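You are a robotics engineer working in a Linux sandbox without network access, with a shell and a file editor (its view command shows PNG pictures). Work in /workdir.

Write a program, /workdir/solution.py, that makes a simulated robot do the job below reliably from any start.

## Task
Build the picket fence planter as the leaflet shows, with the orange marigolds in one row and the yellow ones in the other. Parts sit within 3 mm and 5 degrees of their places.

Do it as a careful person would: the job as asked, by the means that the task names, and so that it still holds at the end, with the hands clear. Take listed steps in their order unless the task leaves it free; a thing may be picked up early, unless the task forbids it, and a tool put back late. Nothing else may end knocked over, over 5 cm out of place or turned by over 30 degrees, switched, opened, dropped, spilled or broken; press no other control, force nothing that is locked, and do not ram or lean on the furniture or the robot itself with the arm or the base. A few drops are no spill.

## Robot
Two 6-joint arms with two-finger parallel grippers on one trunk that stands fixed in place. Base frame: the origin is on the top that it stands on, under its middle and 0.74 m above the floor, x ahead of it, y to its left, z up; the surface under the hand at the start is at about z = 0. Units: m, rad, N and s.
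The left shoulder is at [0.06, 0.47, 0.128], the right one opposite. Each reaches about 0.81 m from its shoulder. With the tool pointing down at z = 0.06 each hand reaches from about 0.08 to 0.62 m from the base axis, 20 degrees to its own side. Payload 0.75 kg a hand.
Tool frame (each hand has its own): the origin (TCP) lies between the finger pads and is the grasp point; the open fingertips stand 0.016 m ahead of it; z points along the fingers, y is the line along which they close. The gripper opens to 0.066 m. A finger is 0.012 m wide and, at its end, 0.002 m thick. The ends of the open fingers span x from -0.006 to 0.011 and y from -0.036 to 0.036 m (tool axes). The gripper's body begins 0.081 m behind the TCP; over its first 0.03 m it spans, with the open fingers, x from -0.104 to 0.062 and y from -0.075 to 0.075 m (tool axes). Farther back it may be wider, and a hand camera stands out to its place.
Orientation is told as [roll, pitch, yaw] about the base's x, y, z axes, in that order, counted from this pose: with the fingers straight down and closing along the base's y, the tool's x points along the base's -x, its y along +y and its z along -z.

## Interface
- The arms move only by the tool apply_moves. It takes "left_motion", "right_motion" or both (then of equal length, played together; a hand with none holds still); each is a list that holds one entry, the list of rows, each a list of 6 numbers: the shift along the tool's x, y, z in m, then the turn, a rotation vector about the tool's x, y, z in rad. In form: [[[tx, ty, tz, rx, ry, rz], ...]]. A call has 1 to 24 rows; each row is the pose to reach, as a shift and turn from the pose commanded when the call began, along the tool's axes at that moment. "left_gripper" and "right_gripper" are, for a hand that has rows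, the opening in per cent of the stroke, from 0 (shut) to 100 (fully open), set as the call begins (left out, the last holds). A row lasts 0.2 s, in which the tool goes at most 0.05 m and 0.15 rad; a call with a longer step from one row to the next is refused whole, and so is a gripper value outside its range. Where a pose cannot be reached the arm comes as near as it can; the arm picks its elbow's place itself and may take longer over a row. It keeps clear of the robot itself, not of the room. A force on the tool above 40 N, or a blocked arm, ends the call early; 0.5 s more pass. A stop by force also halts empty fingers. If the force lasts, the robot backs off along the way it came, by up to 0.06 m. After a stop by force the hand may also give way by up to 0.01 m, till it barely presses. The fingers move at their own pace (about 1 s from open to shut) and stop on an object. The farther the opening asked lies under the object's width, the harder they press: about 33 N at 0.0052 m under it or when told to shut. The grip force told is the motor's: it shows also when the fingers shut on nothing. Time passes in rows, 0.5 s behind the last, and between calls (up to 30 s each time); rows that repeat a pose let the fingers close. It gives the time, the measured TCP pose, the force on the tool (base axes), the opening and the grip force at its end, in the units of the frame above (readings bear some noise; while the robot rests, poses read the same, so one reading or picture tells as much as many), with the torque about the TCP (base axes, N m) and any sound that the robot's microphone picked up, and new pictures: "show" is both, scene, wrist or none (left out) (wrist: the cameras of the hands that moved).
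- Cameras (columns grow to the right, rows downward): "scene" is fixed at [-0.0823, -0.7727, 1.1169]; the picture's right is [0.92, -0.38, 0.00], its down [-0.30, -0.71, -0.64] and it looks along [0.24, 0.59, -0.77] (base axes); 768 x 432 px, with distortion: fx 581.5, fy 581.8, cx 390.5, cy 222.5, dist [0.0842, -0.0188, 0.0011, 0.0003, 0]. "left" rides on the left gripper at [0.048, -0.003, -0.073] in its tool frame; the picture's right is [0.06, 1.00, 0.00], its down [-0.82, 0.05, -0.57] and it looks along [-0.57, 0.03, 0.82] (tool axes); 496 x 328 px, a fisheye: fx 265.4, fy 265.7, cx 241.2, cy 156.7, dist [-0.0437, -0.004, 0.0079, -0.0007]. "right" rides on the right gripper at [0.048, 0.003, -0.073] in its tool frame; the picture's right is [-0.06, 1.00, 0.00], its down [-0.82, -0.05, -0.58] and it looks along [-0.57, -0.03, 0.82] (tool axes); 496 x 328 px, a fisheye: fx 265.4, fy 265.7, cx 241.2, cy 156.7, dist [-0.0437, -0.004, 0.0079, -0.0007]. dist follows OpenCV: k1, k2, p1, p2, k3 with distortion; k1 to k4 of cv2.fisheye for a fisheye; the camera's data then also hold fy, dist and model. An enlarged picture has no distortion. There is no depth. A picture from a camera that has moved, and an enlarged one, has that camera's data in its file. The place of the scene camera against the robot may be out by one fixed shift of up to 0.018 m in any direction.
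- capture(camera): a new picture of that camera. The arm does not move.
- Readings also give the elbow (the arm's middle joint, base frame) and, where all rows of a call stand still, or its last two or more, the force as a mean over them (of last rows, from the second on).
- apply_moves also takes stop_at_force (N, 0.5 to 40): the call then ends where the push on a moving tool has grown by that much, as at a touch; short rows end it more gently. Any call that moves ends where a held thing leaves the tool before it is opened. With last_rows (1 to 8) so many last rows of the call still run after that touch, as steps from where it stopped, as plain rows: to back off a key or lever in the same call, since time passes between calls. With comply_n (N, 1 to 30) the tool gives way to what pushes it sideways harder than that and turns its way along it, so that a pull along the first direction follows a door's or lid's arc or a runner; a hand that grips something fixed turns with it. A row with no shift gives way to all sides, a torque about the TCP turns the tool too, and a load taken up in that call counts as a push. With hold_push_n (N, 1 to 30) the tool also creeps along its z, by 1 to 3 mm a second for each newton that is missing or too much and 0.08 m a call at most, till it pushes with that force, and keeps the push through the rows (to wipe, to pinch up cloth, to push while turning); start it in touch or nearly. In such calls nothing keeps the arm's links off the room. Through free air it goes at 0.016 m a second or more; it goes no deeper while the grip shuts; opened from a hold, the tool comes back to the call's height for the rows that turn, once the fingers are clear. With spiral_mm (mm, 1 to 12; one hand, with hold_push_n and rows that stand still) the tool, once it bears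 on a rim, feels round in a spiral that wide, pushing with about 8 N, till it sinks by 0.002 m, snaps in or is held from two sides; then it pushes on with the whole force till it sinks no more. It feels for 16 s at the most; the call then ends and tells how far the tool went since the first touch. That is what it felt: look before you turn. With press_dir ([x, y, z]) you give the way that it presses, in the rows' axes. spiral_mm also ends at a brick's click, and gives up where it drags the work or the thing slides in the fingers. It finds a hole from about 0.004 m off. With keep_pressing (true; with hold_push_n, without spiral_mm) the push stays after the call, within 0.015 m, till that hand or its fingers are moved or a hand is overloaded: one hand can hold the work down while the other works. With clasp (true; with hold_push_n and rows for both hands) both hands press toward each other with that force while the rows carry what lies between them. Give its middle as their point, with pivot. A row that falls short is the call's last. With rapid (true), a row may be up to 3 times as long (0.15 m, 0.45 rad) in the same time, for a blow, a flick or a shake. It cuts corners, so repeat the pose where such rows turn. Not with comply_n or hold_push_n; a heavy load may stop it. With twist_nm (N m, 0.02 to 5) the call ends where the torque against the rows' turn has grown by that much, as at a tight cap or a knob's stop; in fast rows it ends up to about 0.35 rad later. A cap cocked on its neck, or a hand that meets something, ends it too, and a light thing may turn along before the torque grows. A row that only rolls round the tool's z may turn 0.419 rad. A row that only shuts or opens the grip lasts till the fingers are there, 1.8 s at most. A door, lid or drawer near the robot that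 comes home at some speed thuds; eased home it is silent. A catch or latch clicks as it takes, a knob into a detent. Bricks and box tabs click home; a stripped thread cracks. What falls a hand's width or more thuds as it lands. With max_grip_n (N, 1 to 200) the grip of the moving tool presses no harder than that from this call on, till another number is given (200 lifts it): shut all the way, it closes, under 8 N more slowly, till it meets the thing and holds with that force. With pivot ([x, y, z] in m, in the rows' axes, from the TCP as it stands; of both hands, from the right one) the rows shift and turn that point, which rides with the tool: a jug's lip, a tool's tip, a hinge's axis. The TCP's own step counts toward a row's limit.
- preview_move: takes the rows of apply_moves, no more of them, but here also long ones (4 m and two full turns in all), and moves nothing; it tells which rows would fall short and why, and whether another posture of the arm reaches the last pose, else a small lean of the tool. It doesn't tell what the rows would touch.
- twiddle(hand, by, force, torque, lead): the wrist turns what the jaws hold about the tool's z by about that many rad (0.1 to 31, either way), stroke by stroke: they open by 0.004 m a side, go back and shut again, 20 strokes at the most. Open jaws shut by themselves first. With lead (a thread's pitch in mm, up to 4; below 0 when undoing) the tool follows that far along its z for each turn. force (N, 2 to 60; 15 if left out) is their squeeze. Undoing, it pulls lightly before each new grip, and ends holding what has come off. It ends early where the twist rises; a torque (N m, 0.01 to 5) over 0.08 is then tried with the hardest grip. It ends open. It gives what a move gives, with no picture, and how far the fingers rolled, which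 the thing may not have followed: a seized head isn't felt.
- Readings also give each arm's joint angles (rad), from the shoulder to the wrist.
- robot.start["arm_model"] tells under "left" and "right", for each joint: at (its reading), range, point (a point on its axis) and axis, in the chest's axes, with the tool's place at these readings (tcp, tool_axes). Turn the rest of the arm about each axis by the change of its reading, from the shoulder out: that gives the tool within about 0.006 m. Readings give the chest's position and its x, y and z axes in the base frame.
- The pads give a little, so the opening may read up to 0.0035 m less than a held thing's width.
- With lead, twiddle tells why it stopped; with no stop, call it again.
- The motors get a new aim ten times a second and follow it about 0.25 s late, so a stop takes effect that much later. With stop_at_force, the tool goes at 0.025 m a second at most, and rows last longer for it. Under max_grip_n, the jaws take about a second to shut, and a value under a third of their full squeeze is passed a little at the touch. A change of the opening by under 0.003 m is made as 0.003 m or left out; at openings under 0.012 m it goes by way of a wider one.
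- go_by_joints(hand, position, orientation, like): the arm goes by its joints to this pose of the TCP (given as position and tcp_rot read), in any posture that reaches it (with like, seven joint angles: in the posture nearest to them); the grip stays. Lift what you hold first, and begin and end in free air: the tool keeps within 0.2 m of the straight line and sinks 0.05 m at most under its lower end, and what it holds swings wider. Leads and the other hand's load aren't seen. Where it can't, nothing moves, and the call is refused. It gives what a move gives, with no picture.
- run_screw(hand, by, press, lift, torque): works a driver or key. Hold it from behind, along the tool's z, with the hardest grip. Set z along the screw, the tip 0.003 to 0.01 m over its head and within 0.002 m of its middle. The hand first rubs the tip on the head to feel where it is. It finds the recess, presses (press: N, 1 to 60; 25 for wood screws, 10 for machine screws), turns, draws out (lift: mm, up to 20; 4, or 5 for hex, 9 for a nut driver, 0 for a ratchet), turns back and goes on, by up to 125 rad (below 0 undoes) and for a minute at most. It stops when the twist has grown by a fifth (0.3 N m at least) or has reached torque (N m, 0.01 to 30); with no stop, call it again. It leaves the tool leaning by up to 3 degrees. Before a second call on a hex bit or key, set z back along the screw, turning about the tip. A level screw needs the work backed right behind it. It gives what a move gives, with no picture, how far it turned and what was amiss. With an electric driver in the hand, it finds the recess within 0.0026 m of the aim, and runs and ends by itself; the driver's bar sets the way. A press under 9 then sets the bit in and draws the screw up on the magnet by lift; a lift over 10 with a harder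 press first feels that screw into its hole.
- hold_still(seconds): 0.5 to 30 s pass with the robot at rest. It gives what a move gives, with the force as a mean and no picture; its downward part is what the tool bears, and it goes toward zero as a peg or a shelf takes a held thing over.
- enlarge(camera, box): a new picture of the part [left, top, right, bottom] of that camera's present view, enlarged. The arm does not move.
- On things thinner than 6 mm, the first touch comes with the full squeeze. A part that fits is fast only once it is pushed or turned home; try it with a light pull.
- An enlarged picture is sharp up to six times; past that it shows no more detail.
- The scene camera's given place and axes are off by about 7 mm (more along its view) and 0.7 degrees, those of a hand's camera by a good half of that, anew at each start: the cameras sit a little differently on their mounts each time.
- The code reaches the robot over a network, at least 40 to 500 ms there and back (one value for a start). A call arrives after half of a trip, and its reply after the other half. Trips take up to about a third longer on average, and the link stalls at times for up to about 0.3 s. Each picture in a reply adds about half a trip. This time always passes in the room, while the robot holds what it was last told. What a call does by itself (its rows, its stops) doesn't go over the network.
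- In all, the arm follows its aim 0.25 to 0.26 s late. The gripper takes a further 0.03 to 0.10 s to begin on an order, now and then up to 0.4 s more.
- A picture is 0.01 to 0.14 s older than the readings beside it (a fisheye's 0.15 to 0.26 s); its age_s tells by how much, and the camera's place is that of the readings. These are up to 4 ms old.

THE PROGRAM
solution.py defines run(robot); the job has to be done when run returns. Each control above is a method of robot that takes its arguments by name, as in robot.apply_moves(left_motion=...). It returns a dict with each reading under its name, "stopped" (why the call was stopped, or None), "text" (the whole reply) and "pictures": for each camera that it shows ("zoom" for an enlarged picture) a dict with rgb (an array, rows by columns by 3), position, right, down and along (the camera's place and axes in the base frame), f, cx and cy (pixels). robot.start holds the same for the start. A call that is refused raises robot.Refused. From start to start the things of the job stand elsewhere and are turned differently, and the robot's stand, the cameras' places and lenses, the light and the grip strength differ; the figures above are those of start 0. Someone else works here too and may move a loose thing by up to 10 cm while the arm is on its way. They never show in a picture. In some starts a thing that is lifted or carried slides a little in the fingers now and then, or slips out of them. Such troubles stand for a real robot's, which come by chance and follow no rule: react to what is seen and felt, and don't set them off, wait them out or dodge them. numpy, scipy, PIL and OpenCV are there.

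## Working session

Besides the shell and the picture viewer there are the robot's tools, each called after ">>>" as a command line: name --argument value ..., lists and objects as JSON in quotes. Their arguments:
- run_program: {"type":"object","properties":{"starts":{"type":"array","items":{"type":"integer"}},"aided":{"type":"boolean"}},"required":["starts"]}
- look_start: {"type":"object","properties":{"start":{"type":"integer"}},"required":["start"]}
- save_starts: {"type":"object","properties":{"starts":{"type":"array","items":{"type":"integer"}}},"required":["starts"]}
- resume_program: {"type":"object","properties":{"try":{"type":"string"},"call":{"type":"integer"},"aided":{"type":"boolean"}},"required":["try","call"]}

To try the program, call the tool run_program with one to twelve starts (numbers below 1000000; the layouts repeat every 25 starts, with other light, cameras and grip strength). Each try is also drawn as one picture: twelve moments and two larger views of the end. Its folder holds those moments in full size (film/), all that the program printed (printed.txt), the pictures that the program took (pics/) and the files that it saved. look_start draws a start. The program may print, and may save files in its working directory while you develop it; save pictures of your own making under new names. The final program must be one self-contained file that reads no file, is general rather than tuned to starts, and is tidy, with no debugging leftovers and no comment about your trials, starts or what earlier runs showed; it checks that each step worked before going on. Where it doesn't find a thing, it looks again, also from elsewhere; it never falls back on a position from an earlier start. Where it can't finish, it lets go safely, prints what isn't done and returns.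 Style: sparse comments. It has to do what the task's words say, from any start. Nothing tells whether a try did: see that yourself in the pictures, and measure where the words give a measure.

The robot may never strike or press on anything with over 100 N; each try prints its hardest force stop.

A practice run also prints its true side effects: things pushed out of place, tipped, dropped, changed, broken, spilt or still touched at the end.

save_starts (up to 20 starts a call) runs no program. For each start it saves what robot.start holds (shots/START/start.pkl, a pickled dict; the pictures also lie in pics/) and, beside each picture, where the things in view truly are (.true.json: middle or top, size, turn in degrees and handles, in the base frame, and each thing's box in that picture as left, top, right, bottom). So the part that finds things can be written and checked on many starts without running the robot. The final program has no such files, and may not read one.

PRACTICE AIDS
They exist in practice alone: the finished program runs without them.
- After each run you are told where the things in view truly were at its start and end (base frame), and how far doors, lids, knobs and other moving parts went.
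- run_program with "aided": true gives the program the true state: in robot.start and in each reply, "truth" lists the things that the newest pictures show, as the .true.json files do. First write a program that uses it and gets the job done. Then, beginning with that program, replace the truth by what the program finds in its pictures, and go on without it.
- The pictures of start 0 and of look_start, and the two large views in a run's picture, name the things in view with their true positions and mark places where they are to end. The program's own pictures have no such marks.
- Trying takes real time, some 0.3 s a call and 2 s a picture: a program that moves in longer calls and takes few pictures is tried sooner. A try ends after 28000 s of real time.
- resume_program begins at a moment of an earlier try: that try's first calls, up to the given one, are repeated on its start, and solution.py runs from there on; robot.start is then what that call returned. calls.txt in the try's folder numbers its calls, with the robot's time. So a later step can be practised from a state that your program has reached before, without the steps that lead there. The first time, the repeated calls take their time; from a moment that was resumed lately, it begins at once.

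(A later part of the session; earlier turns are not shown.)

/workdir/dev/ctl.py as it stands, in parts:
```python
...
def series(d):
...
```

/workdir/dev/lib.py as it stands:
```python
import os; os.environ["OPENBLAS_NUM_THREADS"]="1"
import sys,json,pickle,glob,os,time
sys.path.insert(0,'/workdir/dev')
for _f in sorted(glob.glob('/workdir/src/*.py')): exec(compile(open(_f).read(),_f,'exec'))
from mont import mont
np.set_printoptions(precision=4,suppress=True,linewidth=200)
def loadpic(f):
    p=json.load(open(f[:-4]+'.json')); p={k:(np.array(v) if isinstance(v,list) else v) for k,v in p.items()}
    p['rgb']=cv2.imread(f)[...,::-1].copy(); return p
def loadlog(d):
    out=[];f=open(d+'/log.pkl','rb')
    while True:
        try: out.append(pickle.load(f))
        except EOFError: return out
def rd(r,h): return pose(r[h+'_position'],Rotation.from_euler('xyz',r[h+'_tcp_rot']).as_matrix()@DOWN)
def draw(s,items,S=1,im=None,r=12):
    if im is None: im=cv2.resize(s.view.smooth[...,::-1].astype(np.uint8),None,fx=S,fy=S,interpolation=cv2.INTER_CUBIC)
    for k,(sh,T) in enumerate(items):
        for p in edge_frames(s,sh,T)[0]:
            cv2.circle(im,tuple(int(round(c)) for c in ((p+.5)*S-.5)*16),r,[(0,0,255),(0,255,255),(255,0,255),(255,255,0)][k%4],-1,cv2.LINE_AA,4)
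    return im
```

```bash
cd /workdir && cat src/h_job.py; cat dev/hooks.py; cat mk.sh lg.sh
```

```text
# ---------------------------------------------------------------- the job

MOST_SETBACKS = 8
OVERVIEW = [(0.30, 0.47, 0.30, 0, -10), (0.44, 0.40, 0.31, 0, 0), (0.42, 0.34, 0.32, 95, -10), (0.40, 0.20, 0.32, 10, 0),
            (0.35, 0.16, 0.33, 75, 10), (0.24, 0.18, 0.33, 40, 0), (0.18, 0.08, 0.30, 15, 0), (0.08, 0.18, 0.32, 10, -15),
            (0.16, 0.24, 0.33, 100, 0), (0.24, 0.38, 0.31, 60, -10)]


class Observer:
    """Moves the hands to look, and keeps the scene up to date."""

    def __init__(self, robot):
        self.scene = Scene(robot)

    def reach(self, arm, q):
        route = None if q is None else Room(self.scene, arm).route(q)
        if route:
            arm.travel(route)
        return bool(route)

    def go(self, arm, q):
        if not self.reach(arm, q):
            raise Trouble(f"the {arm.name} arm finds no way")

    def park(self, arm):
        q = arm.solve(pose((0.3, arm.side * 0.47, 0.28), DOWN))
        if np.abs(q - arm.q).max() > 0.1:
            self.go(arm, q)

    def view(self, arm, groups, skip, earlier, distance=0.24, zoom=True):
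        """Goes to a good place for it and looks at the groups of points."""
        if arm.gap < STROKE - 3 * MM:
            arm.jaws(STROKE)
        if not any(self.reach(arm, q) for q in itertools.islice(vantages(self.scene, arm, groups, skip, earlier, distance), 8)):
            raise Trouble(f"the {arm.name} arm finds no place to look from")
        return self.scene.look(arm, np.vstack(groups) if zoom else None)

    def views(self, arm, thing, count, distance):
        looks = []
        for _ in range(count):
            looks.append(self.view(arm, [thing.points(6 * MM)], [thing], looks, distance))
        return looks

    def overview(self, arm, stray):
        looks = []
        for station in OVERVIEW:
            for attempt in range(6):
                x, y, z, yaw, pitch = station + rng.normal(size=5) * (0.025, 0.03, 0.015, 20, 6) * (stray or attempt > 0)
                q = arm.solve(pose((x, arm.side * y, z), rot(EZ * -arm.side * yaw * DEG) @ rot(EY * -pitch * DEG) @ DOWN))
                if q is not None and Room(self.scene, arm).posture(q) > 22 * MM and self.reach(arm, q):
                    looks.append(self.scene.look(arm))
                    break
        self.park(arm)
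        return looks

    def find_fingers(self, arm):
        tips, fits = Fingertips(arm.gap), []
        for attempt in range(5):
            if attempt:
                self.reach(arm, arm.solve(pose((0.3, arm.side * 0.45, 0.26), rot(EZ * rng.uniform(-1.2, 1.2)) @ DOWN)))
            sight = Sight(arm.picture(place(arm.pose, tips.points * (1, 0.8, 1))), arm.eye, ())
            fits.append(fit_edges([sight], tips, pose(), (4 * MM, 0.004), 12 * MM))
            best = max(fits, key=lambda fit: fit.share)
            if best.share > 0.7 - 0.07 * attempt:
                arm.eye = inv(best.pose) @ arm.eye
                arm.calibrate(arm.errors)
                return
        raise Trouble(f"the {arm.name} camera does not show the fingers")

    def landmark(self, look, thing, slack=1.0):
        """Finds a thing on the table in one picture; returns the camera's pose in the thing's frame."""
        scene, corners = self.scene, thing.kind.hull.corners
        sight = scene.sight(look, [thing])
        fit = fit_edges([sight], thing.kind.shape, thing.pose, slack * vec(3 * MM, 3 * MM, MM, 0.005, 0.005, 0.025), slack * 8 * MM)
        fit = fit_edges([sight], thing.kind.shape, fit.pose, (2 * MM, 0.01), 0)
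        if fit.share < 0.42 or fit.count < 100:
            return None
        if slack == 1 and norm(place(fit.pose, corners) - place(thing.pose, corners), axis=1).max() > 1.2 * MM:
            thing.put(level(fit.pose))
        scene.mark(look, thing, fit)
        scene.adjust()
        return inv(fit.pose) @ sight.camera

    def calibrate(self):
        scene, looks = self.scene, []
        for arm in scene.arms:
            self.park(arm)
        for arm in scene.arms:
            self.find_fingers(arm)
        for attempt in range(3):
            if not (scene.block.known and scene.base.known):
                looks = []
                for arm in scene.arms:
                    for look in self.overview(arm, attempt > 0):
                        scene.spot_block(look)
                        looks.append(look)
                self.take_stock(looks)
        for arm, holder in zip(scene.arms, scene.holders):
            for thing, count, slack in ((scene.block, 3, 3), (scene.base, 3, 2), (holder, 2, 2)):
                earlier = []
                for _ in range(count * thing.known):
                    earlier.append(self.view(arm, [thing.points(25 * MM)], [thing], earlier))
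                    if not (thing is scene.block and scene.spot_block(earlier[-1])):
                        self.landmark(earlier[-1], thing, slack)
            self.park(arm)
        self.take_stock(looks)

    def take_stock(self, looks):
        scene = self.scene
        survey = Survey(scene, looks)
        loose = [t for t in scene.things if not isinstance(t.parent, (Thing, Arm))]
        for thing in loose:
            thing.forget()
        for thing in loose:
            if thing not in scene.flowers:
                survey.find(thing)
            if not thing.known and not thing.kind.grips and thing.last is not None:
                thing.put(thing.last)
        for kind in (ORANGE, YELLOW):
            survey.find_flowers(kind, 0.15)

    def search(self):
        """Looks for what is lost: around where it was, and then all over the table."""
        scene = self.scene
        free = [arm for arm in scene.arms if not arm.load]
        for thing in scene.things:
            if thing.parent is None and thing.last is not None:
                middle = place(thing.last, thing.kind.hull.middle) * (1, 1, 0)
                area, looks = middle + np.array([0.1 * heading(k * PI / 6) + 0.03 * EZ for k in range(12)]), []
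                arm = min(free, key=lambda a: norm(a.chain.shoulder - middle))
                self.park(scene.other(arm))
                for _ in range(4):
                    looks.append(self.view(arm, [area], [], looks, 0.3, zoom=False))
                if thing in scene.flowers:
                    Survey(scene, looks).find_flowers(thing.kind, 0.4)
                else:
                    Survey(scene, looks).find(thing)
        if not all(thing.known for thing in (scene.base, *scene.parts)) and len(free) == 2:
            for arm in free:
                self.park(arm)
            self.take_stock([look for arm in free for look in self.overview(arm, True)])

    def refit(self, part, sights, spread, pivot, tries=8):
        """The part's pose near where it is thought to be, or None."""
        guess, fits = part.pose, []
        for attempt in range(tries):
            fits.append(fit_edges(sights, part.kind.shape, guess, spread, 12 * MM, pivot))
            best = max(fits, key=lambda fit: fit.share * fit.count ** 0.3)
            if attempt and best.share > 0.62:
                break
            guess = part.pose @ pivot @ twist(rng.normal(size=6) * spread * min(1 + attempt, 2.5)) @ inv(pivot)
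        latest = fit_edges(sights[-1:], part.kind.shape, best.pose, (0.4 * MM, 0.004), 0)
        return best.pose if best.count > 50 and min(best.share, latest.share if latest.count > 30 else 1) > 0.38 else None

    def locate(self, part, looks):
        flower, upright = part in self.scene.flowers, part.pose[2, 2] > 0.999
        spread = vec(3 * MM, 3 * MM, MM, 0.02, 0.005, 0.02) if upright and not flower else np.repeat([3 * MM, 0.04], 3)
        T = self.refit(part, [self.scene.sight(look, [part]) for look in looks], spread, pose(part.kind.hull.middle))
        if T is None:
            in_holder = part.parent in self.scene.holders
            (part.parent if in_holder and self.landmark(looks[-1], part.parent) is None else part).forget()
            raise Trouble(f"the {part.kind.name} is not where it was")
        if flower:
            T = pose(T[:3, 3], swing(part.pose[:3, 2], T[:3, 2]) @ part.pose[:3, :3])
        part.put(T, part.parent if isinstance(part.parent, Thing) else None)

    def watch(self, arm, part, looks, move=True):
        """Adds a look at a part and the base to looks, with the camera's pose in the base's frame."""
        scene, earlier = self.scene, [look for look, _ in looks]
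        groups = [part.points(6 * MM), scene.base.points(20 * MM)]
        for attempt in range(3):
            earlier.append(self.view(arm, groups, [part, scene.base], earlier, 0.26) if move or attempt
                           else scene.look(arm, np.vstack(groups)))
            anchor = self.landmark(earlier[-1], scene.base)
            if anchor is not None:
                looks.append((earlier[-1], anchor))
                return
        scene.base.forget()
        raise Trouble("the base is not where it was")

    def measure_load(self, holder, looks, slack=1.0):
        """Refits a held part to looks, each given with the camera's pose in the base's frame, or None."""
        scene, part, sights = self.scene, holder.load, []
        for look, anchor in looks:
            sight = scene.sight(look, [part], None if anchor is None else scene.base.pose @ anchor)
            sights.append(sight._replace(camera=holder.pose @ inv(holder.tool(look.other_q)) @ sight.camera))
        T = self.refit(part, sights, slack * vec(3 * MM, 1.5 * MM, 3 * MM, 0.02, 0.08, 0.03), inv(part.local), int(20 * slack))
        if T is None:
            raise Trouble(f"the {part.kind.name} is not seen in the hand")
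        part.put(T, holder)

    def check(self, watcher, part, seat):
        """Measures where a part that was let go has come to rest."""
        scene, looks = self.scene, []
        self.park(scene.other(watcher))
        self.watch(watcher, part, looks, move=False)
        for _ in range(2):
            self.watch(watcher, part, looks)
            sights = [scene.sight(look, [part], scene.base.pose @ anchor) for look, anchor in looks]
            T = self.refit(part, sights, vec(0.7 * MM, 0.7 * MM, 6 * MM, 0.03, 0.03, 0.01), pose(20 * MM * EZ))
            if T is not None:
                part.put(T, seat.parent)
                if sits(part, seat):
                    return
        if T is None:
            part.forget()
        raise Trouble(f"the {part.kind.name} does not sit in its place")


class Builder(Observer):
    """Takes the parts and puts them in, step by step."""

    def __init__(self, robot):
        super().__init__(robot)
        base, home, slot = self.scene.base, [(-MM, 0)], (POST - PLATE, POST + 5 * MM)
        self.steps = [(BLOCK, [Seat(base, pose(PLATE * EZ), 3 * MM, POST, home)]),
                      (LONG, [Seat(base, flat(0, y * MM, 0, PLATE), *slot, home) for y in (42, -42)]),
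                      (SHORT, [Seat(base, flat(x * MM, 0, PI / 2, PLATE), *slot, home) for x in (87, -87)])]
        self.planting = Planting(self.scene)

    def close_on(self, arm, part, grip, turn):
        T = part.pose @ turn @ grip.pose
        if abs(arm.gap - grip.opening) > 3 * MM:
            arm.jaws(grip.opening)
        arm.settle(backed(T, 0.6 * BACK_OFF), within=1.5 * MM, tries=3)
        arm.glide(T, 10 * MM, backed(T, 0.6 * BACK_OFF))
        arm.settle(T, tries=4)
        arm.relax()
        arm.jaws(0, grip.force)
        if not arm.grips(grip.width):
            arm.jaws(grip.opening)
            arm.glide(backed(T, BACK_OFF))
            raise Trouble(f"the fingers missed the {part.kind.name}")
        slide = untwist(inv(arm.pose) @ T) * (1, 0, 1, 0, 1, 0)
        part.put(arm.pose @ twist(slide) @ inv(grip.pose), arm)
        arm.load, arm.grip = part, grip

    def let_go(self, arm):
        arm.relax()
        arm.jaws(min(arm.grip.opening, arm.grip.width + 8 * MM))
        arm.load = None
        arm.glide(backed(arm.pose, BACK_OFF))

    def pick_up(self, pick, seats):
        scene, part = self.scene, pick.part
        self.park(scene.other(pick.arm))
        looks = self.views(pick.arm, part, 2, 0.2)
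        self.locate(part, looks)
        if any(sits(part, seat) for seat in seats):
            return
        pick = Planner(scene, part.kind, seats, skip=[part]).pick([part])
        if pick is None:
            raise Trouble(f"there is no way to take the {part.kind.name}")
        arm = pick.arm
        self.park(scene.other(arm))
        self.go(arm, arm.solve(backed(part.pose @ pick.turn @ pick.grip.pose, BACK_OFF)))
        self.locate(part, looks + [scene.look(arm, part.points())])
        lift = POST if part.parent in (scene.base, scene.block) else BACK_OFF
        self.close_on(arm, part, pick.grip, pick.turn)
        arm.glide(shifted(arm.pose, lift * EZ))

    def hand_over(self, giver, meeting):
        scene, part, taker = self.scene, giver.load, self.scene.other(giver)
        self.park(taker)
        self.go(giver, meeting.q)
        giver.relax()
        looks = [(look, None) for look in self.views(taker, part, 2, 0.2)]
        self.measure_load(giver, looks)
        self.go(taker, taker.solve(backed(part.pose @ meeting.turn @ meeting.grip.pose, BACK_OFF)))
        self.measure_load(giver, looks + [(scene.look(taker, part.points()), None)], 0.4)
        self.close_on(taker, part, meeting.grip, meeting.turn)
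        self.let_go(giver)
        self.park(giver)

    def set_down(self, arm):
        scene, part = self.scene, arm.load
        self.park(scene.other(arm))
        for seat in itertools.islice(clear_seats(scene, arm, part.kind), 60):
            placing = Planner(scene, part.kind, [seat]).placing(arm, arm.grip._replace(pose=inv(part.local)))
            if placing.cost < 1.5:
                T = seat.parent.pose @ placing.local @ inv(part.local)
                if T[2, 2] < -0.6 and self.reach(arm, arm.solve(shifted(T, seat.hover * EZ))):
                    arm.glide(shifted(T, placing.stop * EZ), 8 * MM)
                    part.put(seat.parent.pose @ placing.local)
                    self.let_go(arm)
                    return
        raise Trouble(f"there is no place to lay the {part.kind.name} down")

    def insert(self, arm, placing):
        scene, part, seat, watcher, looks = self.scene, arm.load, placing.seat, self.scene.other(arm), []

        def above(height):
            return shifted(seat.parent.pose @ placing.local, height * EZ) @ inv(part.local)

        self.park(watcher)
        self.go(arm, arm.solve(above(seat.hover)))
        arm.settle(above(seat.hover), tries=2)
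        for _ in range(2):
            self.watch(watcher, part, looks)
        self.measure_load(arm, looks)
        arm.glide(above(seat.entry + 7 * MM), 10 * MM)
        self.watch(watcher, part, looks, move=False)
        self.measure_load(arm, looks, 0.4)
        feet, height = place(part.local, part.kind.hull.feet), seat.entry + 3 * MM
        arm.settle(above(height), feet, 0.7 * MM, 12)
        while height > placing.stop:
            height = max(placing.stop, height - (4 * MM if height > seat.entry - 8 * MM else 8 * MM))
            arm.steer(above(height), free=False)
            lag = arm.miss(above(height), feet)[:, 2].mean()
            if lag > (7 * MM if height + lag > seat.entry - 5 * MM else 25 * MM):
                arm.glide(above(seat.hover), start=above(height + lag), free=False)
                raise Trouble(f"the {part.kind.name} does not go in")
        for push in (0, 4, 10, 18):
            if arm.miss(above(height), feet)[:, 2].mean() > 2.5 * MM:
                arm.steer(above(height - push * MM), free=False)
        part.put(seat.parent.pose @ placing.local, seat.parent)
        self.let_go(arm)
        scene.base.put(scene.base.pose)
        self.check(watcher, part, seat)

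    def deliver(self, arm, seats):
        part = arm.load
        planner, held = Planner(self.scene, part.kind, seats), arm.grip._replace(pose=inv(part.local))
        best = planner.placing(arm, held)
        for more in range(2):
            if best.cost > (more + 1) * (HAND_OVER + 1):
                best = min(best, planner.hand_over(arm, held, more), key=lambda way: way.cost)
        if best.cost == np.inf:
            self.set_down(arm)
        elif isinstance(best, Meeting):
            self.hand_over(arm, best)
        else:
            self.insert(arm, best)

    def loose(self, kind):
        seats = next((seats for step, seats in self.steps if step is kind), self.planting.seats)
        return [part for part in self.scene.parts if part.kind is kind and part.known
                and not any(sits(part, seat) for seat in seats)]

    def due(self):
        """The kind of part that the leaflet asks for next and its seats; None when all is built."""
        for kind, seats in self.steps:
            empty = [seat for seat in seats
                     if not any(part.kind is kind and part.known and sits(part, seat) for part in self.scene.parts)]
            if empty:
                return kind, empty
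        return self.planting.next()

    def in_the_way(self):
        """Flowers that lie where the planter will stand, or that it would shut in."""
        scene = self.scene
        coming = [(shape, scene.base.pose) for shape in (FENCE, BLOOMS)]
        for flower in self.loose(ORANGE) + self.loose(YELLOW):
            planner = Planner(scene, flower.kind, coming=coming)
            if (FENCE.distance(place(inv(scene.base.pose), flower.points(3 * MM))).min() < 3 * MM
                    or not any(pick.cost < 2 for arm in scene.arms for pick in planner.picks(flower, arm))
                    and norm(flower.points().mean(axis=0) - scene.base.pose[:3, 3]) < 0.2):
                yield flower

    def move_aside(self, flowers):
        """Lays the first of the flowers that can be taken on a free part of the table."""
        for flower in flowers:
            pick = Planner(self.scene, flower.kind).pick([flower])
            if pick:
                self.pick_up(pick, ())
                self.set_down(flower.parent)
                return True
        return False

    def advance(self):
        """Does the next piece of work; tells whether there was any."""
        scene = self.scene
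        if not (scene.base.known and scene.block.known):
            raise Trouble("the base or the stem block is not found")
        if self.due() is None:
            return False
        kind, seats = self.due()
        for arm in scene.arms:
            if arm.load:
                self.deliver(arm, seats) if arm.load.kind is kind else self.set_down(arm)
                return True
        if kind is BLOCK and self.move_aside(self.in_the_way()):
            return True
        parts = self.loose(kind)
        if not parts:
            raise Trouble(f"no {kind.name} is found")
        pick = Planner(scene, kind, seats, skip=parts).pick(parts)
        if pick:
            self.pick_up(pick, seats)
        elif not self.move_aside(flower for flower in self.loose(ORANGE) + self.loose(YELLOW) for part in parts
                                 if kind.hull.distance(place(inv(part.pose), flower.points())).min() < 40 * MM):
            raise Trouble(f"there is no way to take a {kind.name}")
        return True

    def recover(self):
        """Brings the hands into free air, finds out what they still hold and looks for what is lost."""
        scene = self.scene
        for arm in scene.arms:
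            if arm.load and arm.load.parent is not arm:
                self.let_go(arm)
            elif arm.load:
                arm.jaws(0, arm.grip.force)
                if not arm.grips(arm.grip.width) and arm.gap < 2 * MM:
                    arm.load.forget()
                    arm.load = None
        for arm in sorted(scene.arms, key=lambda a: a.load is not None):
            if Room(scene, arm).posture(arm.q) < 8 * MM:
                ways = [backed(arm.pose, 30 * MM), shifted(arm.pose, 30 * MM * EZ)][arm.load is not None:]
                arm.glide(next((T for T in ways if arm.solve(T) is not None), arm.pose), free=False)
            if arm.adrift:
                self.park(arm)
                arm.realign()
        if not all(thing.known for thing in (scene.base, *scene.parts)):
            self.search()

    def build(self):
        self.calibrate()
        setbacks, troubled = 0, True
        for _ in range(150):
            try:
                if troubled:
                    self.recover()
                troubled = False
                if not self.advance():
                    return
            except Trouble as trouble:
                print("Trying again:", trouble)
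                setbacks, troubled = setbacks + 1, True
                if setbacks > MOST_SETBACKS:
                    break
        raise Trouble("too many setbacks")

    def leave(self):
        for arm in self.scene.arms:
            if arm.load:
                self.set_down(arm)
        for arm in self.scene.arms:
            self.park(arm)


def run(robot):
    builder = Builder(robot)
    for work in (builder.build, builder.leave):
        try:
            work()
        except Trouble as trouble:
            print("Not done:", trouble)


# ================================================================ development hooks
import pickle, time, traceback, sys
np.set_printoptions(precision=2, suppress=True, linewidth=200)
_LOG = open('dbg.txt', 'w'); _S = dict(t=0, n=0, pic=0, b=None)
def dbg(*a):
    print('%4.0f c%d' % (_S['t'], _S['n']), *a, file=_LOG, flush=True)
class Rec:
    def __init__(s, robot):
        s.r = robot; s.start = robot.start; s.Refused = robot.Refused; s.f = open('log.pkl', 'wb'); s.put('start', {}, robot.start)
    def put(s, n, k, r):
        r = dict(r); r.pop('text', None); r['pictures'] = {c: {a: b for a, b in p.items() if a != 'rgb'} for c, p in r.get('pictures', {}).items()}
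        pickle.dump((n, k, r), s.f); s.f.flush()
    def __getattr__(s, n):
        def f(**k):
            r = getattr(s.r, n)(**k); _S['n'] += 1; _S['t'] = r.get('t', _S['t'])
            snd = [l for l in r.get('text', '').splitlines() if 'sound' in l.lower() or 'heard' in l.lower()]
            if snd or r.get('stopped'): dbg('!!', r.get('stopped'), snd)
            s.put(n, k, r); return r
        return f
def _draw(s, items):
    im = np.ascontiguousarray(s.view.smooth[..., ::-1].astype(np.uint8))
    for k, (sh, T) in enumerate(items):
        for p in edge_frames(s, sh, T)[0]:
            cv2.circle(im, tuple(int(round(c)) for c in p * 16), 8, [(0, 0, 255), (0, 255, 255)][k % 2], -1, cv2.LINE_AA, 4)
    return im
_NAMES = {k.shape: k.name for k in globals().values() if isinstance(k, Kind)}
_fit = fit_edges
def fit_edges(sights, shape, guess, spread, reach=6 * MM, *kw):
    f = _fit(sights, shape, guess, spread, reach, *kw); who = sys._getframe(1).f_code.co_name; tag = ''
    _S.setdefault('fits', []).append(f)
    if who == 'landmark' and not reach:
        if f.share < .5: tag = _save(sights, shape, f.pose)
        dbg('  mark', _NAMES.get(shape, '?'), 'sh %.2f n %d' % (f.share, f.count), (untwist(inv(_S['g']) @ f.pose) * 1000).round(1), tag)
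    if who == 'find_fingers': dbg('  fingers %.2f' % f.share)
    _S['g'] = guess
    return f
def _save(sights, shape, T):
    _S['pic'] += 1; tag = 'fit%03d.jpg' % _S['pic']; ims = [_draw(s, [(shape, T)]) for s in sights]
    cv2.imwrite(tag, np.hstack([np.pad(i, ((0, 496 - min(496, i.shape[0])), (0, 0), (0, 0)))[:496] for i in ims])); return tag
_refit = Observer.refit
def refit(s, part, sights, *a, **k):
    _S['fits'] = []; r = _refit(s, part, sights, *a, **k); F = _S['fits']; b = max(F[:-1], key=lambda f: f.share * f.count ** .3)
    dbg('  ' + sys._getframe(1).f_code.co_name, part.kind.name, 'OK' if r is not None else 'BAD', 'sh %.2f n %d last %.2f/%d tries %d' % (b.share, b.count, F[-1].share, F[-1].count, len(F) - 1), (untwist(inv(part.pose) @ b.pose) * 1000).round(1), _save(sights, part.kind.shape, b.pose))
    return r
Observer.refit = refit
def _spy(cls, name, before=None, after=None):
    old = getattr(cls, name)
    def new(*a, **k):
        if before: dbg(name, before(*a, **k))
        t = time.process_time(); r = old(*a, **k)
        if after: dbg(name, '->', after(r, *a), 'cpu %.1f' % (time.process_time() - t))
        return r
    new.__name__ = name; setattr(cls, name, new)
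def _g(g): return 'tip%s z%s x%s w%.0f' % ((place(g.pose, FINGERTIP * EZ) * 1000).round(), g.pose[:3, 2].round(2), g.pose[:3, 0].round(1), g.width * 1000)
_spy(Planner, 'pick', after=lambda r, *a: r and '%s %s cost %.2f %s at %s' % (r.arm.name, r.part.kind.name, r.cost, _g(r.grip), (r.part.pose[:3, 3] * 1000).round()))
_spy(Builder, 'insert', before=lambda s, a, p: '%s cost %.2f stop %.0f at %s' % (a.name, p.cost, p.stop * 1000, (p.local[:3, 3] * 1000).round()))
_spy(Builder, 'hand_over', before=lambda s, a, m: '%s cost %.2f %s' % (a.name, m.cost, _g(m.grip)))
_spy(Observer, 'check', after=lambda r, s, w, p, *a: 'SEATED ' + p.kind.name)
_spy(Builder, 'set_down', after=lambda r, *a: '')
_spy(Observer, 'search', before=lambda s: [t.kind.name for t in s.scene.things if not t.known])
_spy(Arm, 'jaws', after=lambda r, a, *x: '%s gap %.1f' % (a.name, a.gap * 1000))
_spy(Survey, 'find', after=lambda r, s, t, *x: '%s %s %s' % (t.kind.name, np.array(r), (t.pose[:2, 3] * 1000).round() if t.known else None))
_spy(Survey, 'find_flowers', after=lambda r, *a: np.array(r))
_steer = Arm.steer
def steer(a, T, *x, **k):
    _steer(a, T, *x, **k); P = place(a.load.local, [(0, 0, 0)]) if a.load else [FINGERTIP * EZ]
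    dbg('     steer', sys._getframe(1).f_code.co_name, 'z %.1f' % (place(T, P)[0, 2] * 1000), (a.miss(T, P)[0] * 1000).round(1), (a.trim * 1000).round(), (a.windup[1:3] * 1000).round(), (a.friction[:, 1:3].T.ravel() * 1000).round())
Arm.steer = steer
_tr = Trouble.__init__
def _ti(s, *a): dbg('TROUBLE', *a); _tr(s, *a)
Trouble.__init__ = _ti
def dump(sc, name):
    pickle.dump(dict(arms=[(a.errors, a.eye) for a in sc.arms], things=[t.pose if t.known else None for t in sc.things]), open(name, 'wb'))
_cal = Builder.calibrate
def _c(s):
    _S['b'] = s; _cal(s); dump(s.scene, 'state.pkl')
    for a in s.scene.arms: dbg(a.name, (a.errors * 1000).round(1))
    if MODE == 'survey': raise KeyboardInterrupt
Builder.calibrate = _c
_run = run
def run(robot):
    try: _run(Rec(robot))
    except KeyboardInterrupt: pass
    except Exception: dbg(traceback.format_exc()); print(traceback.format_exc()[-600:])
    if _S['b']: dump(_S['b'].scene, 'end.pkl')
    dbg('cpu', time.process_time())
#!/bin/sh
# mk.sh final | mk.sh <mode>
cd /workdir
if [ "$1" = final ]; then cat src/*.py > solution.py; else (cat src/*.py dev/hooks.py; echo "MODE='$1'"; [ -n "$2" ] && cat $2) > solution.py; fi
python -c "import ast;ast.parse(open('/workdir/solution.py').read())" && wc -l solution.py
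#!/bin/sh
# lg.sh run start from to [all]
if [ -n "$5" ]; then P='^$'; else P='steer\|  mark'; fi
awk -v a=$3 -v b=$4 '$1>=a && $1<=b' /workdir/runs/$1_start$2/dbg.txt | grep -v "$P" | sed 's/ marigold//; s/  */ /g; s/\[ /[/g; s/cpu 0\.[0-9]//' | cut -c1-170
```

```bash
cd /workdir && ./lg.sh 015 2 1000 1400; cat dev/ctl.py dev/prof.py dev/st.py; ls runs/015_start2 | head -20
```

```text
1002 c557 measure_load orange OK sh 0.78 n 213 last 0.73/121 tries 2 [0.1 -0.7 2.7 -3.7 -2.1 -0.3] fit041.jpg
1008 c563 measure_load orange OK sh 0.66 n 284 last 0.67/112 tries 2 [-0.9 -1.3 0.3 -11.4 7.5 3. ] fit042.jpg
1021 c574 jaws -> right gap 12.5 
1040 c584 check orange OK sh 0.88 n 170 last 0.94/89 tries 2 [0.6 1.7 -0. 39.5 30.9 -0. ] fit043.jpg
1040 c584 check -> SEATED orange 
1040 c584 pick -> left yellow cost 0.88 tip[6. 0. 62.] z[0.94 0. -0.34] x[-0.3 0. -0.9] w5 at [523. 234. 2.] cpu 2.0
1056 c589 locate yellow OK sh 0.95 n 202 last 0.97/100 tries 2 [-1.5 0.5 2.4 11.6 -17.1 16.4] fit044.jpg
1056 c589 pick -> left yellow cost 0.88 tip[6. 0. 62.] z[0.94 0. -0.34] x[-0.3 0. -0.9] w5 at [521. 233. 4.] cpu 1.0
1061 c591 locate yellow OK sh 0.91 n 296 last 0.94/94 tries 2 [0. 0.1 -0.1 -1.1 0.3 37.9] fit045.jpg
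1064 c592 jaws -> left gap 18.4 
1072 c598 jaws -> left gap 2.6 
1078 c603 insert left cost 0.51 stop 16 at [38. -18. 0.]
1092 c608 jaws -> right gap 65.6 
1101 c612 measure_load yellow OK sh 0.66 n 134 last 0.47/48 tries 2 [1. -0.6 2.4 -9.1 2.6 1.7] fit046.jpg
1108 c618 measure_load yellow OK sh 0.56 n 137 last 0.50/25 tries 8 [0.1 0.1 -0.1 -1.1 -1.3 -7.7] fit047.jpg
1128 c637 jaws -> left gap 12.6 
1151 c648 check yellow OK sh 0.79 n 52 last 0.78/46 tries 2 [-0.3 0.4 -1.1 28.8 44.5 -0.1] fit048.jpg
1151 c648 check -> SEATED yellow cpu 1.0
1151 c648 pick -> left yellow cost 0.60 tip[6. 0. 62.] z[0.94 0. -0.34] x[-0.3 0. -0.9] w5 at [151. 267. 4.] cpu 1.6
1159 c650 jaws -> left gap 65.9 
1169 c654 locate yellow OK sh 0.93 n 224 last 0.95/112 tries 2 [0.6 -2.5 1.1 -3.2 -4. -24.2] fit049.jpg
1169 c654 pick -> left yellow cost 0.60 tip[6. 0. 62.] z[0.94 0. -0.34] x[-0.3 0. -0.9] w5 at [149. 267. 3.] cpu 1.1
1176 c657 locate yellow OK sh 0.90 n 318 last 0.94/94 tries 2 [-0. 0. 0.1 -1.6 -1.3 -61.3] fit050.jpg
1178 c658 jaws -> left gap 17.8 
1188 c666 jaws -> left gap 2.6 
1194 c671 insert left cost 0.20 stop 16 at [-12. -18. 0.]
1213 c680 measure_load yellow OK sh 0.64 n 81 last 0.00/0 tries 14 [6.9 8.8 -11.2 92.9 58.3 -13.5] fit051.jpg
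1219 c685 measure_load yellow BAD sh 0.00 n 0 last 0.00/0 tries 8 [0. 0. 0. 0. 0. 0.] fit052.jpg
1219 c685 TROUBLE the yellow is not seen in the hand
1221 c686 jaws -> left gap 2.6 
1225 c689 insert left cost 0.00 stop 8 at [-12. -18. 0.]
1242 c697 measure_load yellow BAD sh 0.71 n 46 last 0.00/0 tries 2 [8.6 5.7 -0.4 34.5 46.5 22.1] fit053.jpg
1242 c697 TROUBLE the yellow is not seen in the hand
1245 c698 jaws -> left gap 2.6 
1245 c698 insert left cost 0.00 stop 8 at [-12. -18. 0.]
1260 c706 measure_load yellow BAD sh 0.84 n 22 last 0.00/0 tries 4 [-22.9 -1.6 9.8 -73.2 111.6 87.2] fit054.jpg
1260 c706 TROUBLE the yellow is not seen in the hand
1262 c707 jaws -> left gap 2.6 
1262 c707 insert left cost 0.00 stop 8 at [-12. -18. 0.]
1277 c715 measure_load yellow OK sh 0.52 n 101 last 0.61/42 tries 20 [-7.1 -8. 10.7 -130.9 -58.6 71.7] fit055.jpg
1286 c722 measure_load yellow OK sh 0.45 n 208 last 0.54/47 tries 8 [0.5 -0.4 1.9 15.8 -12.1 -11.2] fit056.jpg
1302 c736 jaws -> left gap 12.6 
1318 c746 check yellow BAD sh 0.75 n 36 last 0.59/23 tries 5 [-0. -1.4 -5.8 2.7 19.8 29.4] fit057.jpg
1321 c748 check yellow BAD sh 0.66 n 48 last 0.00/0 tries 8 [-1. -1.6 -11. -14.8 33.5 -53.3] fit058.jpg
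1321 c748 TROUBLE the yellow does not sit in its place
1321 c748 search ['yellow']
1332 c756 find_flowers -> [0.] 
1397 c799 find -> leaflet [0.59 0.66] [638. -8.] cpu 2.1
1397 c799 find -> base [0.57 0.29] [395. -66.] cpu 2.2
1397 c799 find -> long panel holder [0.73 0.82] [345. 260.] 
1397 c799 find -> short panel holder [0.64 0.62] [365. -322.] 
1397 c799 find -> flower stand [0.85 0.77] [288. 114.] 
1397 c799 find -> flower stand [0.85 0.54] [288. -216.] 
1397 c799 find -> carton [0.16 0.29] None 
1397 c799 find_flowers -> [] 
1397 c799 find_flowers -> [0.79 0.3 ] 
1397 c799 pick -> right yellow cost 0.48 tip[6. 0. 62.] z[0.94 0. -0.34] x[-0.3 0. -0.9] w5 at [433. -343. 68.] cpu 1.7
from lib import *
def series(d):
    L=loadlog(d);st=L[0][2];out={}
    for h in('left','right'):
        ch=Chain(st['arm_model'][h],np.round(st['chest position'],3));cmd=pose(rd(st,h)[:3,3],DOWN);R=[];q0=ch.inverse(rd(st,h));t0=0
        for n,a,r in L[1:]:
            if h+'_position' not in r: continue
            rows=a.get(h+'_motion',[[]])[0];C=[ch.inverse(cmd@twist(np.array(x))) for x in rows]
            c0=ch.inverse(cmd)
            if rows: cmd=cmd@twist(np.array(rows[-1]))
            q=ch.inverse(rd(r,h))
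            R.append(dict(n=n,t0=t0,t=r['t'],C=C,c0=c0,c=ch.inverse(cmd),q0=q0,q=q,gap=r[h+'_finger_gap'],F=r[h+'_wrist_force']));q0=q;t0=r['t']
        out[h]=ch,R
    return out
def grav(ch,q):
    e,w,T=ch.links(q);J=ch.jacobian(q);o=heading(q[0])
    return (e-ch.shoulder)@o,(w-e)@o,T[:3,2]@o,T,J
def torque(ch,r):
    q=r['q'];e,w,T=ch.links(q);side=heading(q[0]+PI/2);F=np.array(r['F'])
    return -np.array([cross(EZ,w-ch.shoulder)@F,cross(side,w-ch.shoulder)@F,cross(side,w-e)@F])
def scat(x,y,c,title,xr=None,yr=None,W=400,H=280):
    im=np.full((H,W,3),255,np.uint8);xr=xr or (min(x),max(x));yr=yr or (min(y),max(y))
    px=lambda a,b:(int(10+(np.clip(a,*xr)-xr[0])/(xr[1]-xr[0])*(W-20)),int(H-10-(np.clip(b,*yr)-yr[0])/(yr[1]-yr[0])*(H-20)))
    for g in range(int(np.ceil(yr[0]/10))*10,int(yr[1])+1,10): cv2.line(im,px(xr[0],g),px(xr[1],g),(210,)*3);cv2.putText(im,str(g),px(xr[0]*.8+.2*xr[1],g),0,.35,(0,0,0))
    cv2.line(im,px(0,yr[0]),px(0,yr[1]),(210,)*3)
    c=np.array(c,float);col=cv2.applyColorMap(((c-c.min())/(np.ptp(c)+1e-9)*255).astype(np.uint8)[None],cv2.COLORMAP_JET)[0]
    for a,b,k in zip(x,y,col): cv2.circle(im,px(a,b),2,k.tolist(),-1)
    cv2.putText(im,title+' c %.2f..%.2f'%(c.min(),c.max()),(110,14),0,.45,(0,0,0));return im
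if __name__=='__main__':
    S=series(sys.argv[1]);ims=[]
    for i,h in enumerate(S):
        ch,R=S[h];R=[r for r in R if r['C']]
        for j in range(6):
            x=np.array([(r['q']-r['q0'])[j] if len(r['C'])<6 else (r['C'][-1]-r['C'][-3])[j] for r in R])*1e3;y=np.array([(r['c']-r['q'])[j] for r in R])*1e3
            g=[grav(ch,r['q']) for r in R]
            c=[(u[0]*1.5+u[1]+.1*u[2]) if j==1 else (u[1]+.1*u[2]) if j==2 else cross(u[3][:3,2],EZ)@u[4][3:,j] for u,r in zip(g,R)]
            ims.append(scat(x,y,c,h+str(j),(-25,25),(-40,40) if j==1 else (-25,25)))
    mont(ims,3,'/workdir/pics/m.png')
from st import *
d='/workdir/runs/012_start2'
sc=restore(d,'end.pkl')
def sight_of(sc,f):
    p=loadpic(f);v=View(p)
    best=None
    for a in sc.arms:
        q=a.chain.inverse(v.told@inv(a.told_mount))
        e=norm(a.chain.forward(q)@a.told_mount-v.told)
        if a.name==ARM: return Sight(v,a.tool(q)@a.eye,[])
out=[]
for ARM,ids,tip,nm in (('right',(484,486,488),(.213,-.191,.001),0),('left',(545,547,549),(.181,.081,.002),1)):
    S=[sight_of(sc,f'{d}/pics/{i}_zoom.png') for i in ids]
    s0=restore(d)
    fl=min(s0.flowers,key=lambda f:norm(f.pose[:3,3]-tip))
    fit=fit_edges(S,ORANGE.shape,fl.pose,(4*MM,.05),10*MM)
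    T=fit.pose;print(fit.share,T[:3,3],T[:3,2])
    for s in S:
        z=np.arange(-6,146,.1)*MM;r=np.arange(-19,19,.1)*MM
        ax=T[:3,3]+z[:,None]*T[:3,2]
        side=unit(cross(T[:3,2],T[:3,3]-s.camera[:3,3]))
        P=ax[None]+r[:,None,None]*side
        im=sample(s.view.smooth,s.view.project(place(inv(s.camera),P)))[...,::-1]
        im=np.clip(im*1.5,0,255).astype(np.uint8).copy()
        print('view angle',np.degrees(np.arcsin(unit(s.camera[:3,3]-place(T,.125*EZ))@T[:3,2])))
        for k in range(0,141,10): cv2.line(im,(60+k*10,0),(60+k*10,25),(255,255,255),1);cv2.putText(im,str(k),(63+k*10,20),0,.4,(255,255,255))
        for k in range(-15,16,5):
            for x in range(960,1500,50): cv2.circle(im,(x,190+k*10),1,(255,255,255),-1)
        for x in range(60,1000,50):
            for k in (-2,2): cv2.circle(im,(x,190+k*10),1,(255,255,255),-1)
        out.append(im)
cv2.imwrite('/workdir/pics/m.png',np.vstack([out[i] for i in (0,1,3,4)]))
from lib import *
from lay import truth
from sv1 import Fake
def restore(d,name='state.pkl',R=None):
    sc=Scene(R or Fake(d));S=pickle.load(open(d+'/'+name,'rb'))
    for a,(e,eye) in zip(sc.arms,S['arms']): a.eye=eye;a.calibrate(e)
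    for t,T in zip(sc.things,S['things']):
        if T is not None: t.put(T,t.parent if isinstance(t.parent,Thing) and t.parent.known else None)
        else: t.parent=None
    return sc
def check(sc,T):
    o=[];P=[];Q=[]
    for t in sc.things:
        key={'base':'planter base','long panel':'long fence panel','short panel':'short fence panel','carton':'stock carton'}.get(t.kind.name,t.kind.name)
        c=(t.kind.hull.low+t.kind.hull.high)/2
        C=[u for u in T if u['name']==key or ('mari' in key and 'mari' in u['name'] and abs(u['size'][2]-2*c[2])<.01)]
        if not t.known: print(key,'NONE',end='; ');continue
        if C: p=place(t.pose,c);P.append(p);Q.append(min((u['centre'] for u in C),key=lambda u:norm(p-u)));o.append(key[:2])
    P,Q=np.array(P),np.array(Q)
    f=least_squares(lambda x:(place(flat(*x),P)-Q).ravel(),np.zeros(3),loss='soft_l1',f_scale=.001)
    return ' '.join('%s%.0f'%(k,e*1000) for k,e in zip(o,norm(f.fun.reshape(-1,3),axis=1)))
if __name__=='__main__':
    for d in sorted(glob.glob('/workdir/runs/%s_start*'%sys.argv[1])):
        s=int(d.split('start')[1]);print(s,end=' ')
        if os.path.exists(d+'/state.pkl'): print(check(restore(d),truth(s%25)))
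        else: print('no state')
calls.txt
dbg.txt
end.pkl
film
film.png
fit001.jpg
fit002.jpg
fit003.jpg
fit004.jpg
fit005.jpg
fit006.jpg
fit007.jpg
fit008.jpg
fit009.jpg
fit010.jpg
fit011.jpg
fit012.jpg
fit013.jpg
fit014.jpg
fit015.jpg
```

```bash
cd /workdir/dev && cat > /tmp/a.py <<'E'
from ctl import *
np.set_printoptions(precision=2,suppress=True,linewidth=200)
for s in (2,0,4,5):
    d='/workdir/runs/015_start%d'%s
    S=series(d);L=[l for l in loadlog(d)[1:] if 'left_position' in l[2]]
    for h in S:
        ch,R=S[h];n=0
        for r,l in zip(R,L):
            if r['C'] and np.abs(r['c']-r['q']).max()>.08:
                n+=1
                if n<4: print(s,h,r['t0'],r['t'],len(r['C']),'c0',r['c0'],'c',r['c'],'q',r['q'],np.array(l[2][h+'_joint angles']),l[2]['stopped'])
        print(s,h,n)
print(ch.limits)
E
PYTHONPATH=. python /tmp/a.py
```

```text
Traceback (most recent call last):
  File "/tmp/a.py", line 1, in <module>
    from ctl import *
  File "/workdir/dev/ctl.py", line 1, in <module>
    from lib import *
  File "/workdir/dev/lib.py", line 4, in <module>
    for _f in sorted(glob.glob('/workdir/src/*.py')): exec(compile(open(_f).read(),_f,'exec'))
                                                      ~~~~^^^^^^^^^^^^^^^^^^^^^^^^^^^^^^^^^^^^
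  File "/workdir/src/a_geom.py", line 6, in <module>
    import cv2
ModuleNotFoundError: No module named 'cv2'
```

```bash
cd /workdir/dev && echo $PYTHONPATH; cp /tmp/a.py t1.py; python t1.py
```

```text
2 left 0
2 right 1141.8 1147.5 24 c0 [ 0.62  0.5   0.81  0.23  1.53 -2.68] c [ 0.13 -0.31  1.56  0.57  1.03 -1.87] q [-0.35 -0.77  1.39  0.76  0.97 -2.06] [-0.35 -0.77  0.    1.39  0.76  0.97 -2.06] None
2 right 1147.5 1150.7 10 c0 [ 0.13 -0.31  1.56  0.57  1.03 -1.87] c [ 0.28  0.32  1.65  0.76  1.24 -1.93] q [-0.03 -0.05  1.15  0.57  1.31 -1.85] [-0.03 -0.05  0.    1.15  0.57  1.31 -1.85] None
2 right 1150.7 1157.4 18 c0 [ 0.28  0.32  1.65  0.76  1.24 -1.93] c [ 0.   -0.36  1.76 -0.    1.71 -0.04] q [-0.98 -0.77  1.59  0.5   1.65 -0.45] [-0.98 -0.76  0.    1.59  0.5   1.65 -0.46] None
2 right 55
0 left 0
0 right 0
4 left 0
4 right 761.6 766.9 24 c0 [-1.38  0.04  2.39  0.55  1.45 -2.78] c [ 2.84 -0.87  2.14 -2.73  2.52 -0.46] q [-1.12 -1.15  2.18  0.97  1.14 -2.03] [-1.12 -1.15  0.    2.18  0.96  1.13 -2.03] None
4 right 766.9 771.2 16 c0 [ 2.84 -0.87  2.14 -2.73  2.52 -0.46] c [-0.13 -0.59  2.67 -0.06  0.8   0.24] q [-1.   -0.29  2.69 -0.71  0.7   0.01] [-1.   -0.29  0.    2.68 -0.71  0.7   0.01] None
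4 right 771.2 773.1 1 c0 [-0.13 -0.59  2.67 -0.06  0.8   0.24] c [-0.13 -0.59  2.67 -0.06  0.8   0.24] q [-1.01 -0.29  2.69 -0.7   0.7  -0.01] [-1.   -0.29  0.    2.69 -0.7   0.7  -0.  ] None
4 right 143
5 left 1067.0 1067.7 3 c0 [-1.71  0.84  0.98  1.18  1.58 -1.85] c [-1.74  0.84  0.96  1.17  1.61 -1.84] q [-1.64  0.87  1.01  1.2   1.53 -1.86] [ 1.64  0.87  0.    1.01 -1.2   1.52  1.86] None
5 left 1067.7 1068.5 3 c0 [-1.74  0.84  0.96  1.17  1.61 -1.84] c [-1.76  0.83  0.94  1.17  1.64 -1.84] q [-1.64  0.87  1.01  1.2   1.52 -1.86] [ 1.64  0.87  0.    1.01 -1.2   1.52  1.86] None
5 left 1068.5 1070.7 3 c0 [-1.76  0.83  0.94  1.17  1.64 -1.84] c [-1.72  0.83  0.95  1.17  1.61 -1.84] q [-1.62  0.87  0.98  1.2   1.5  -1.84] [ 1.62  0.86  0.    0.98 -1.19  1.5   1.84] None
5 left 14
5 right 0
[[-3.05  3.05]
 [-1.82  1.22]
 [ 0.03  3.11]
 [-3.05  3.05]
 [-1.83  2.2 ]
 [-3.05  3.05]]
```

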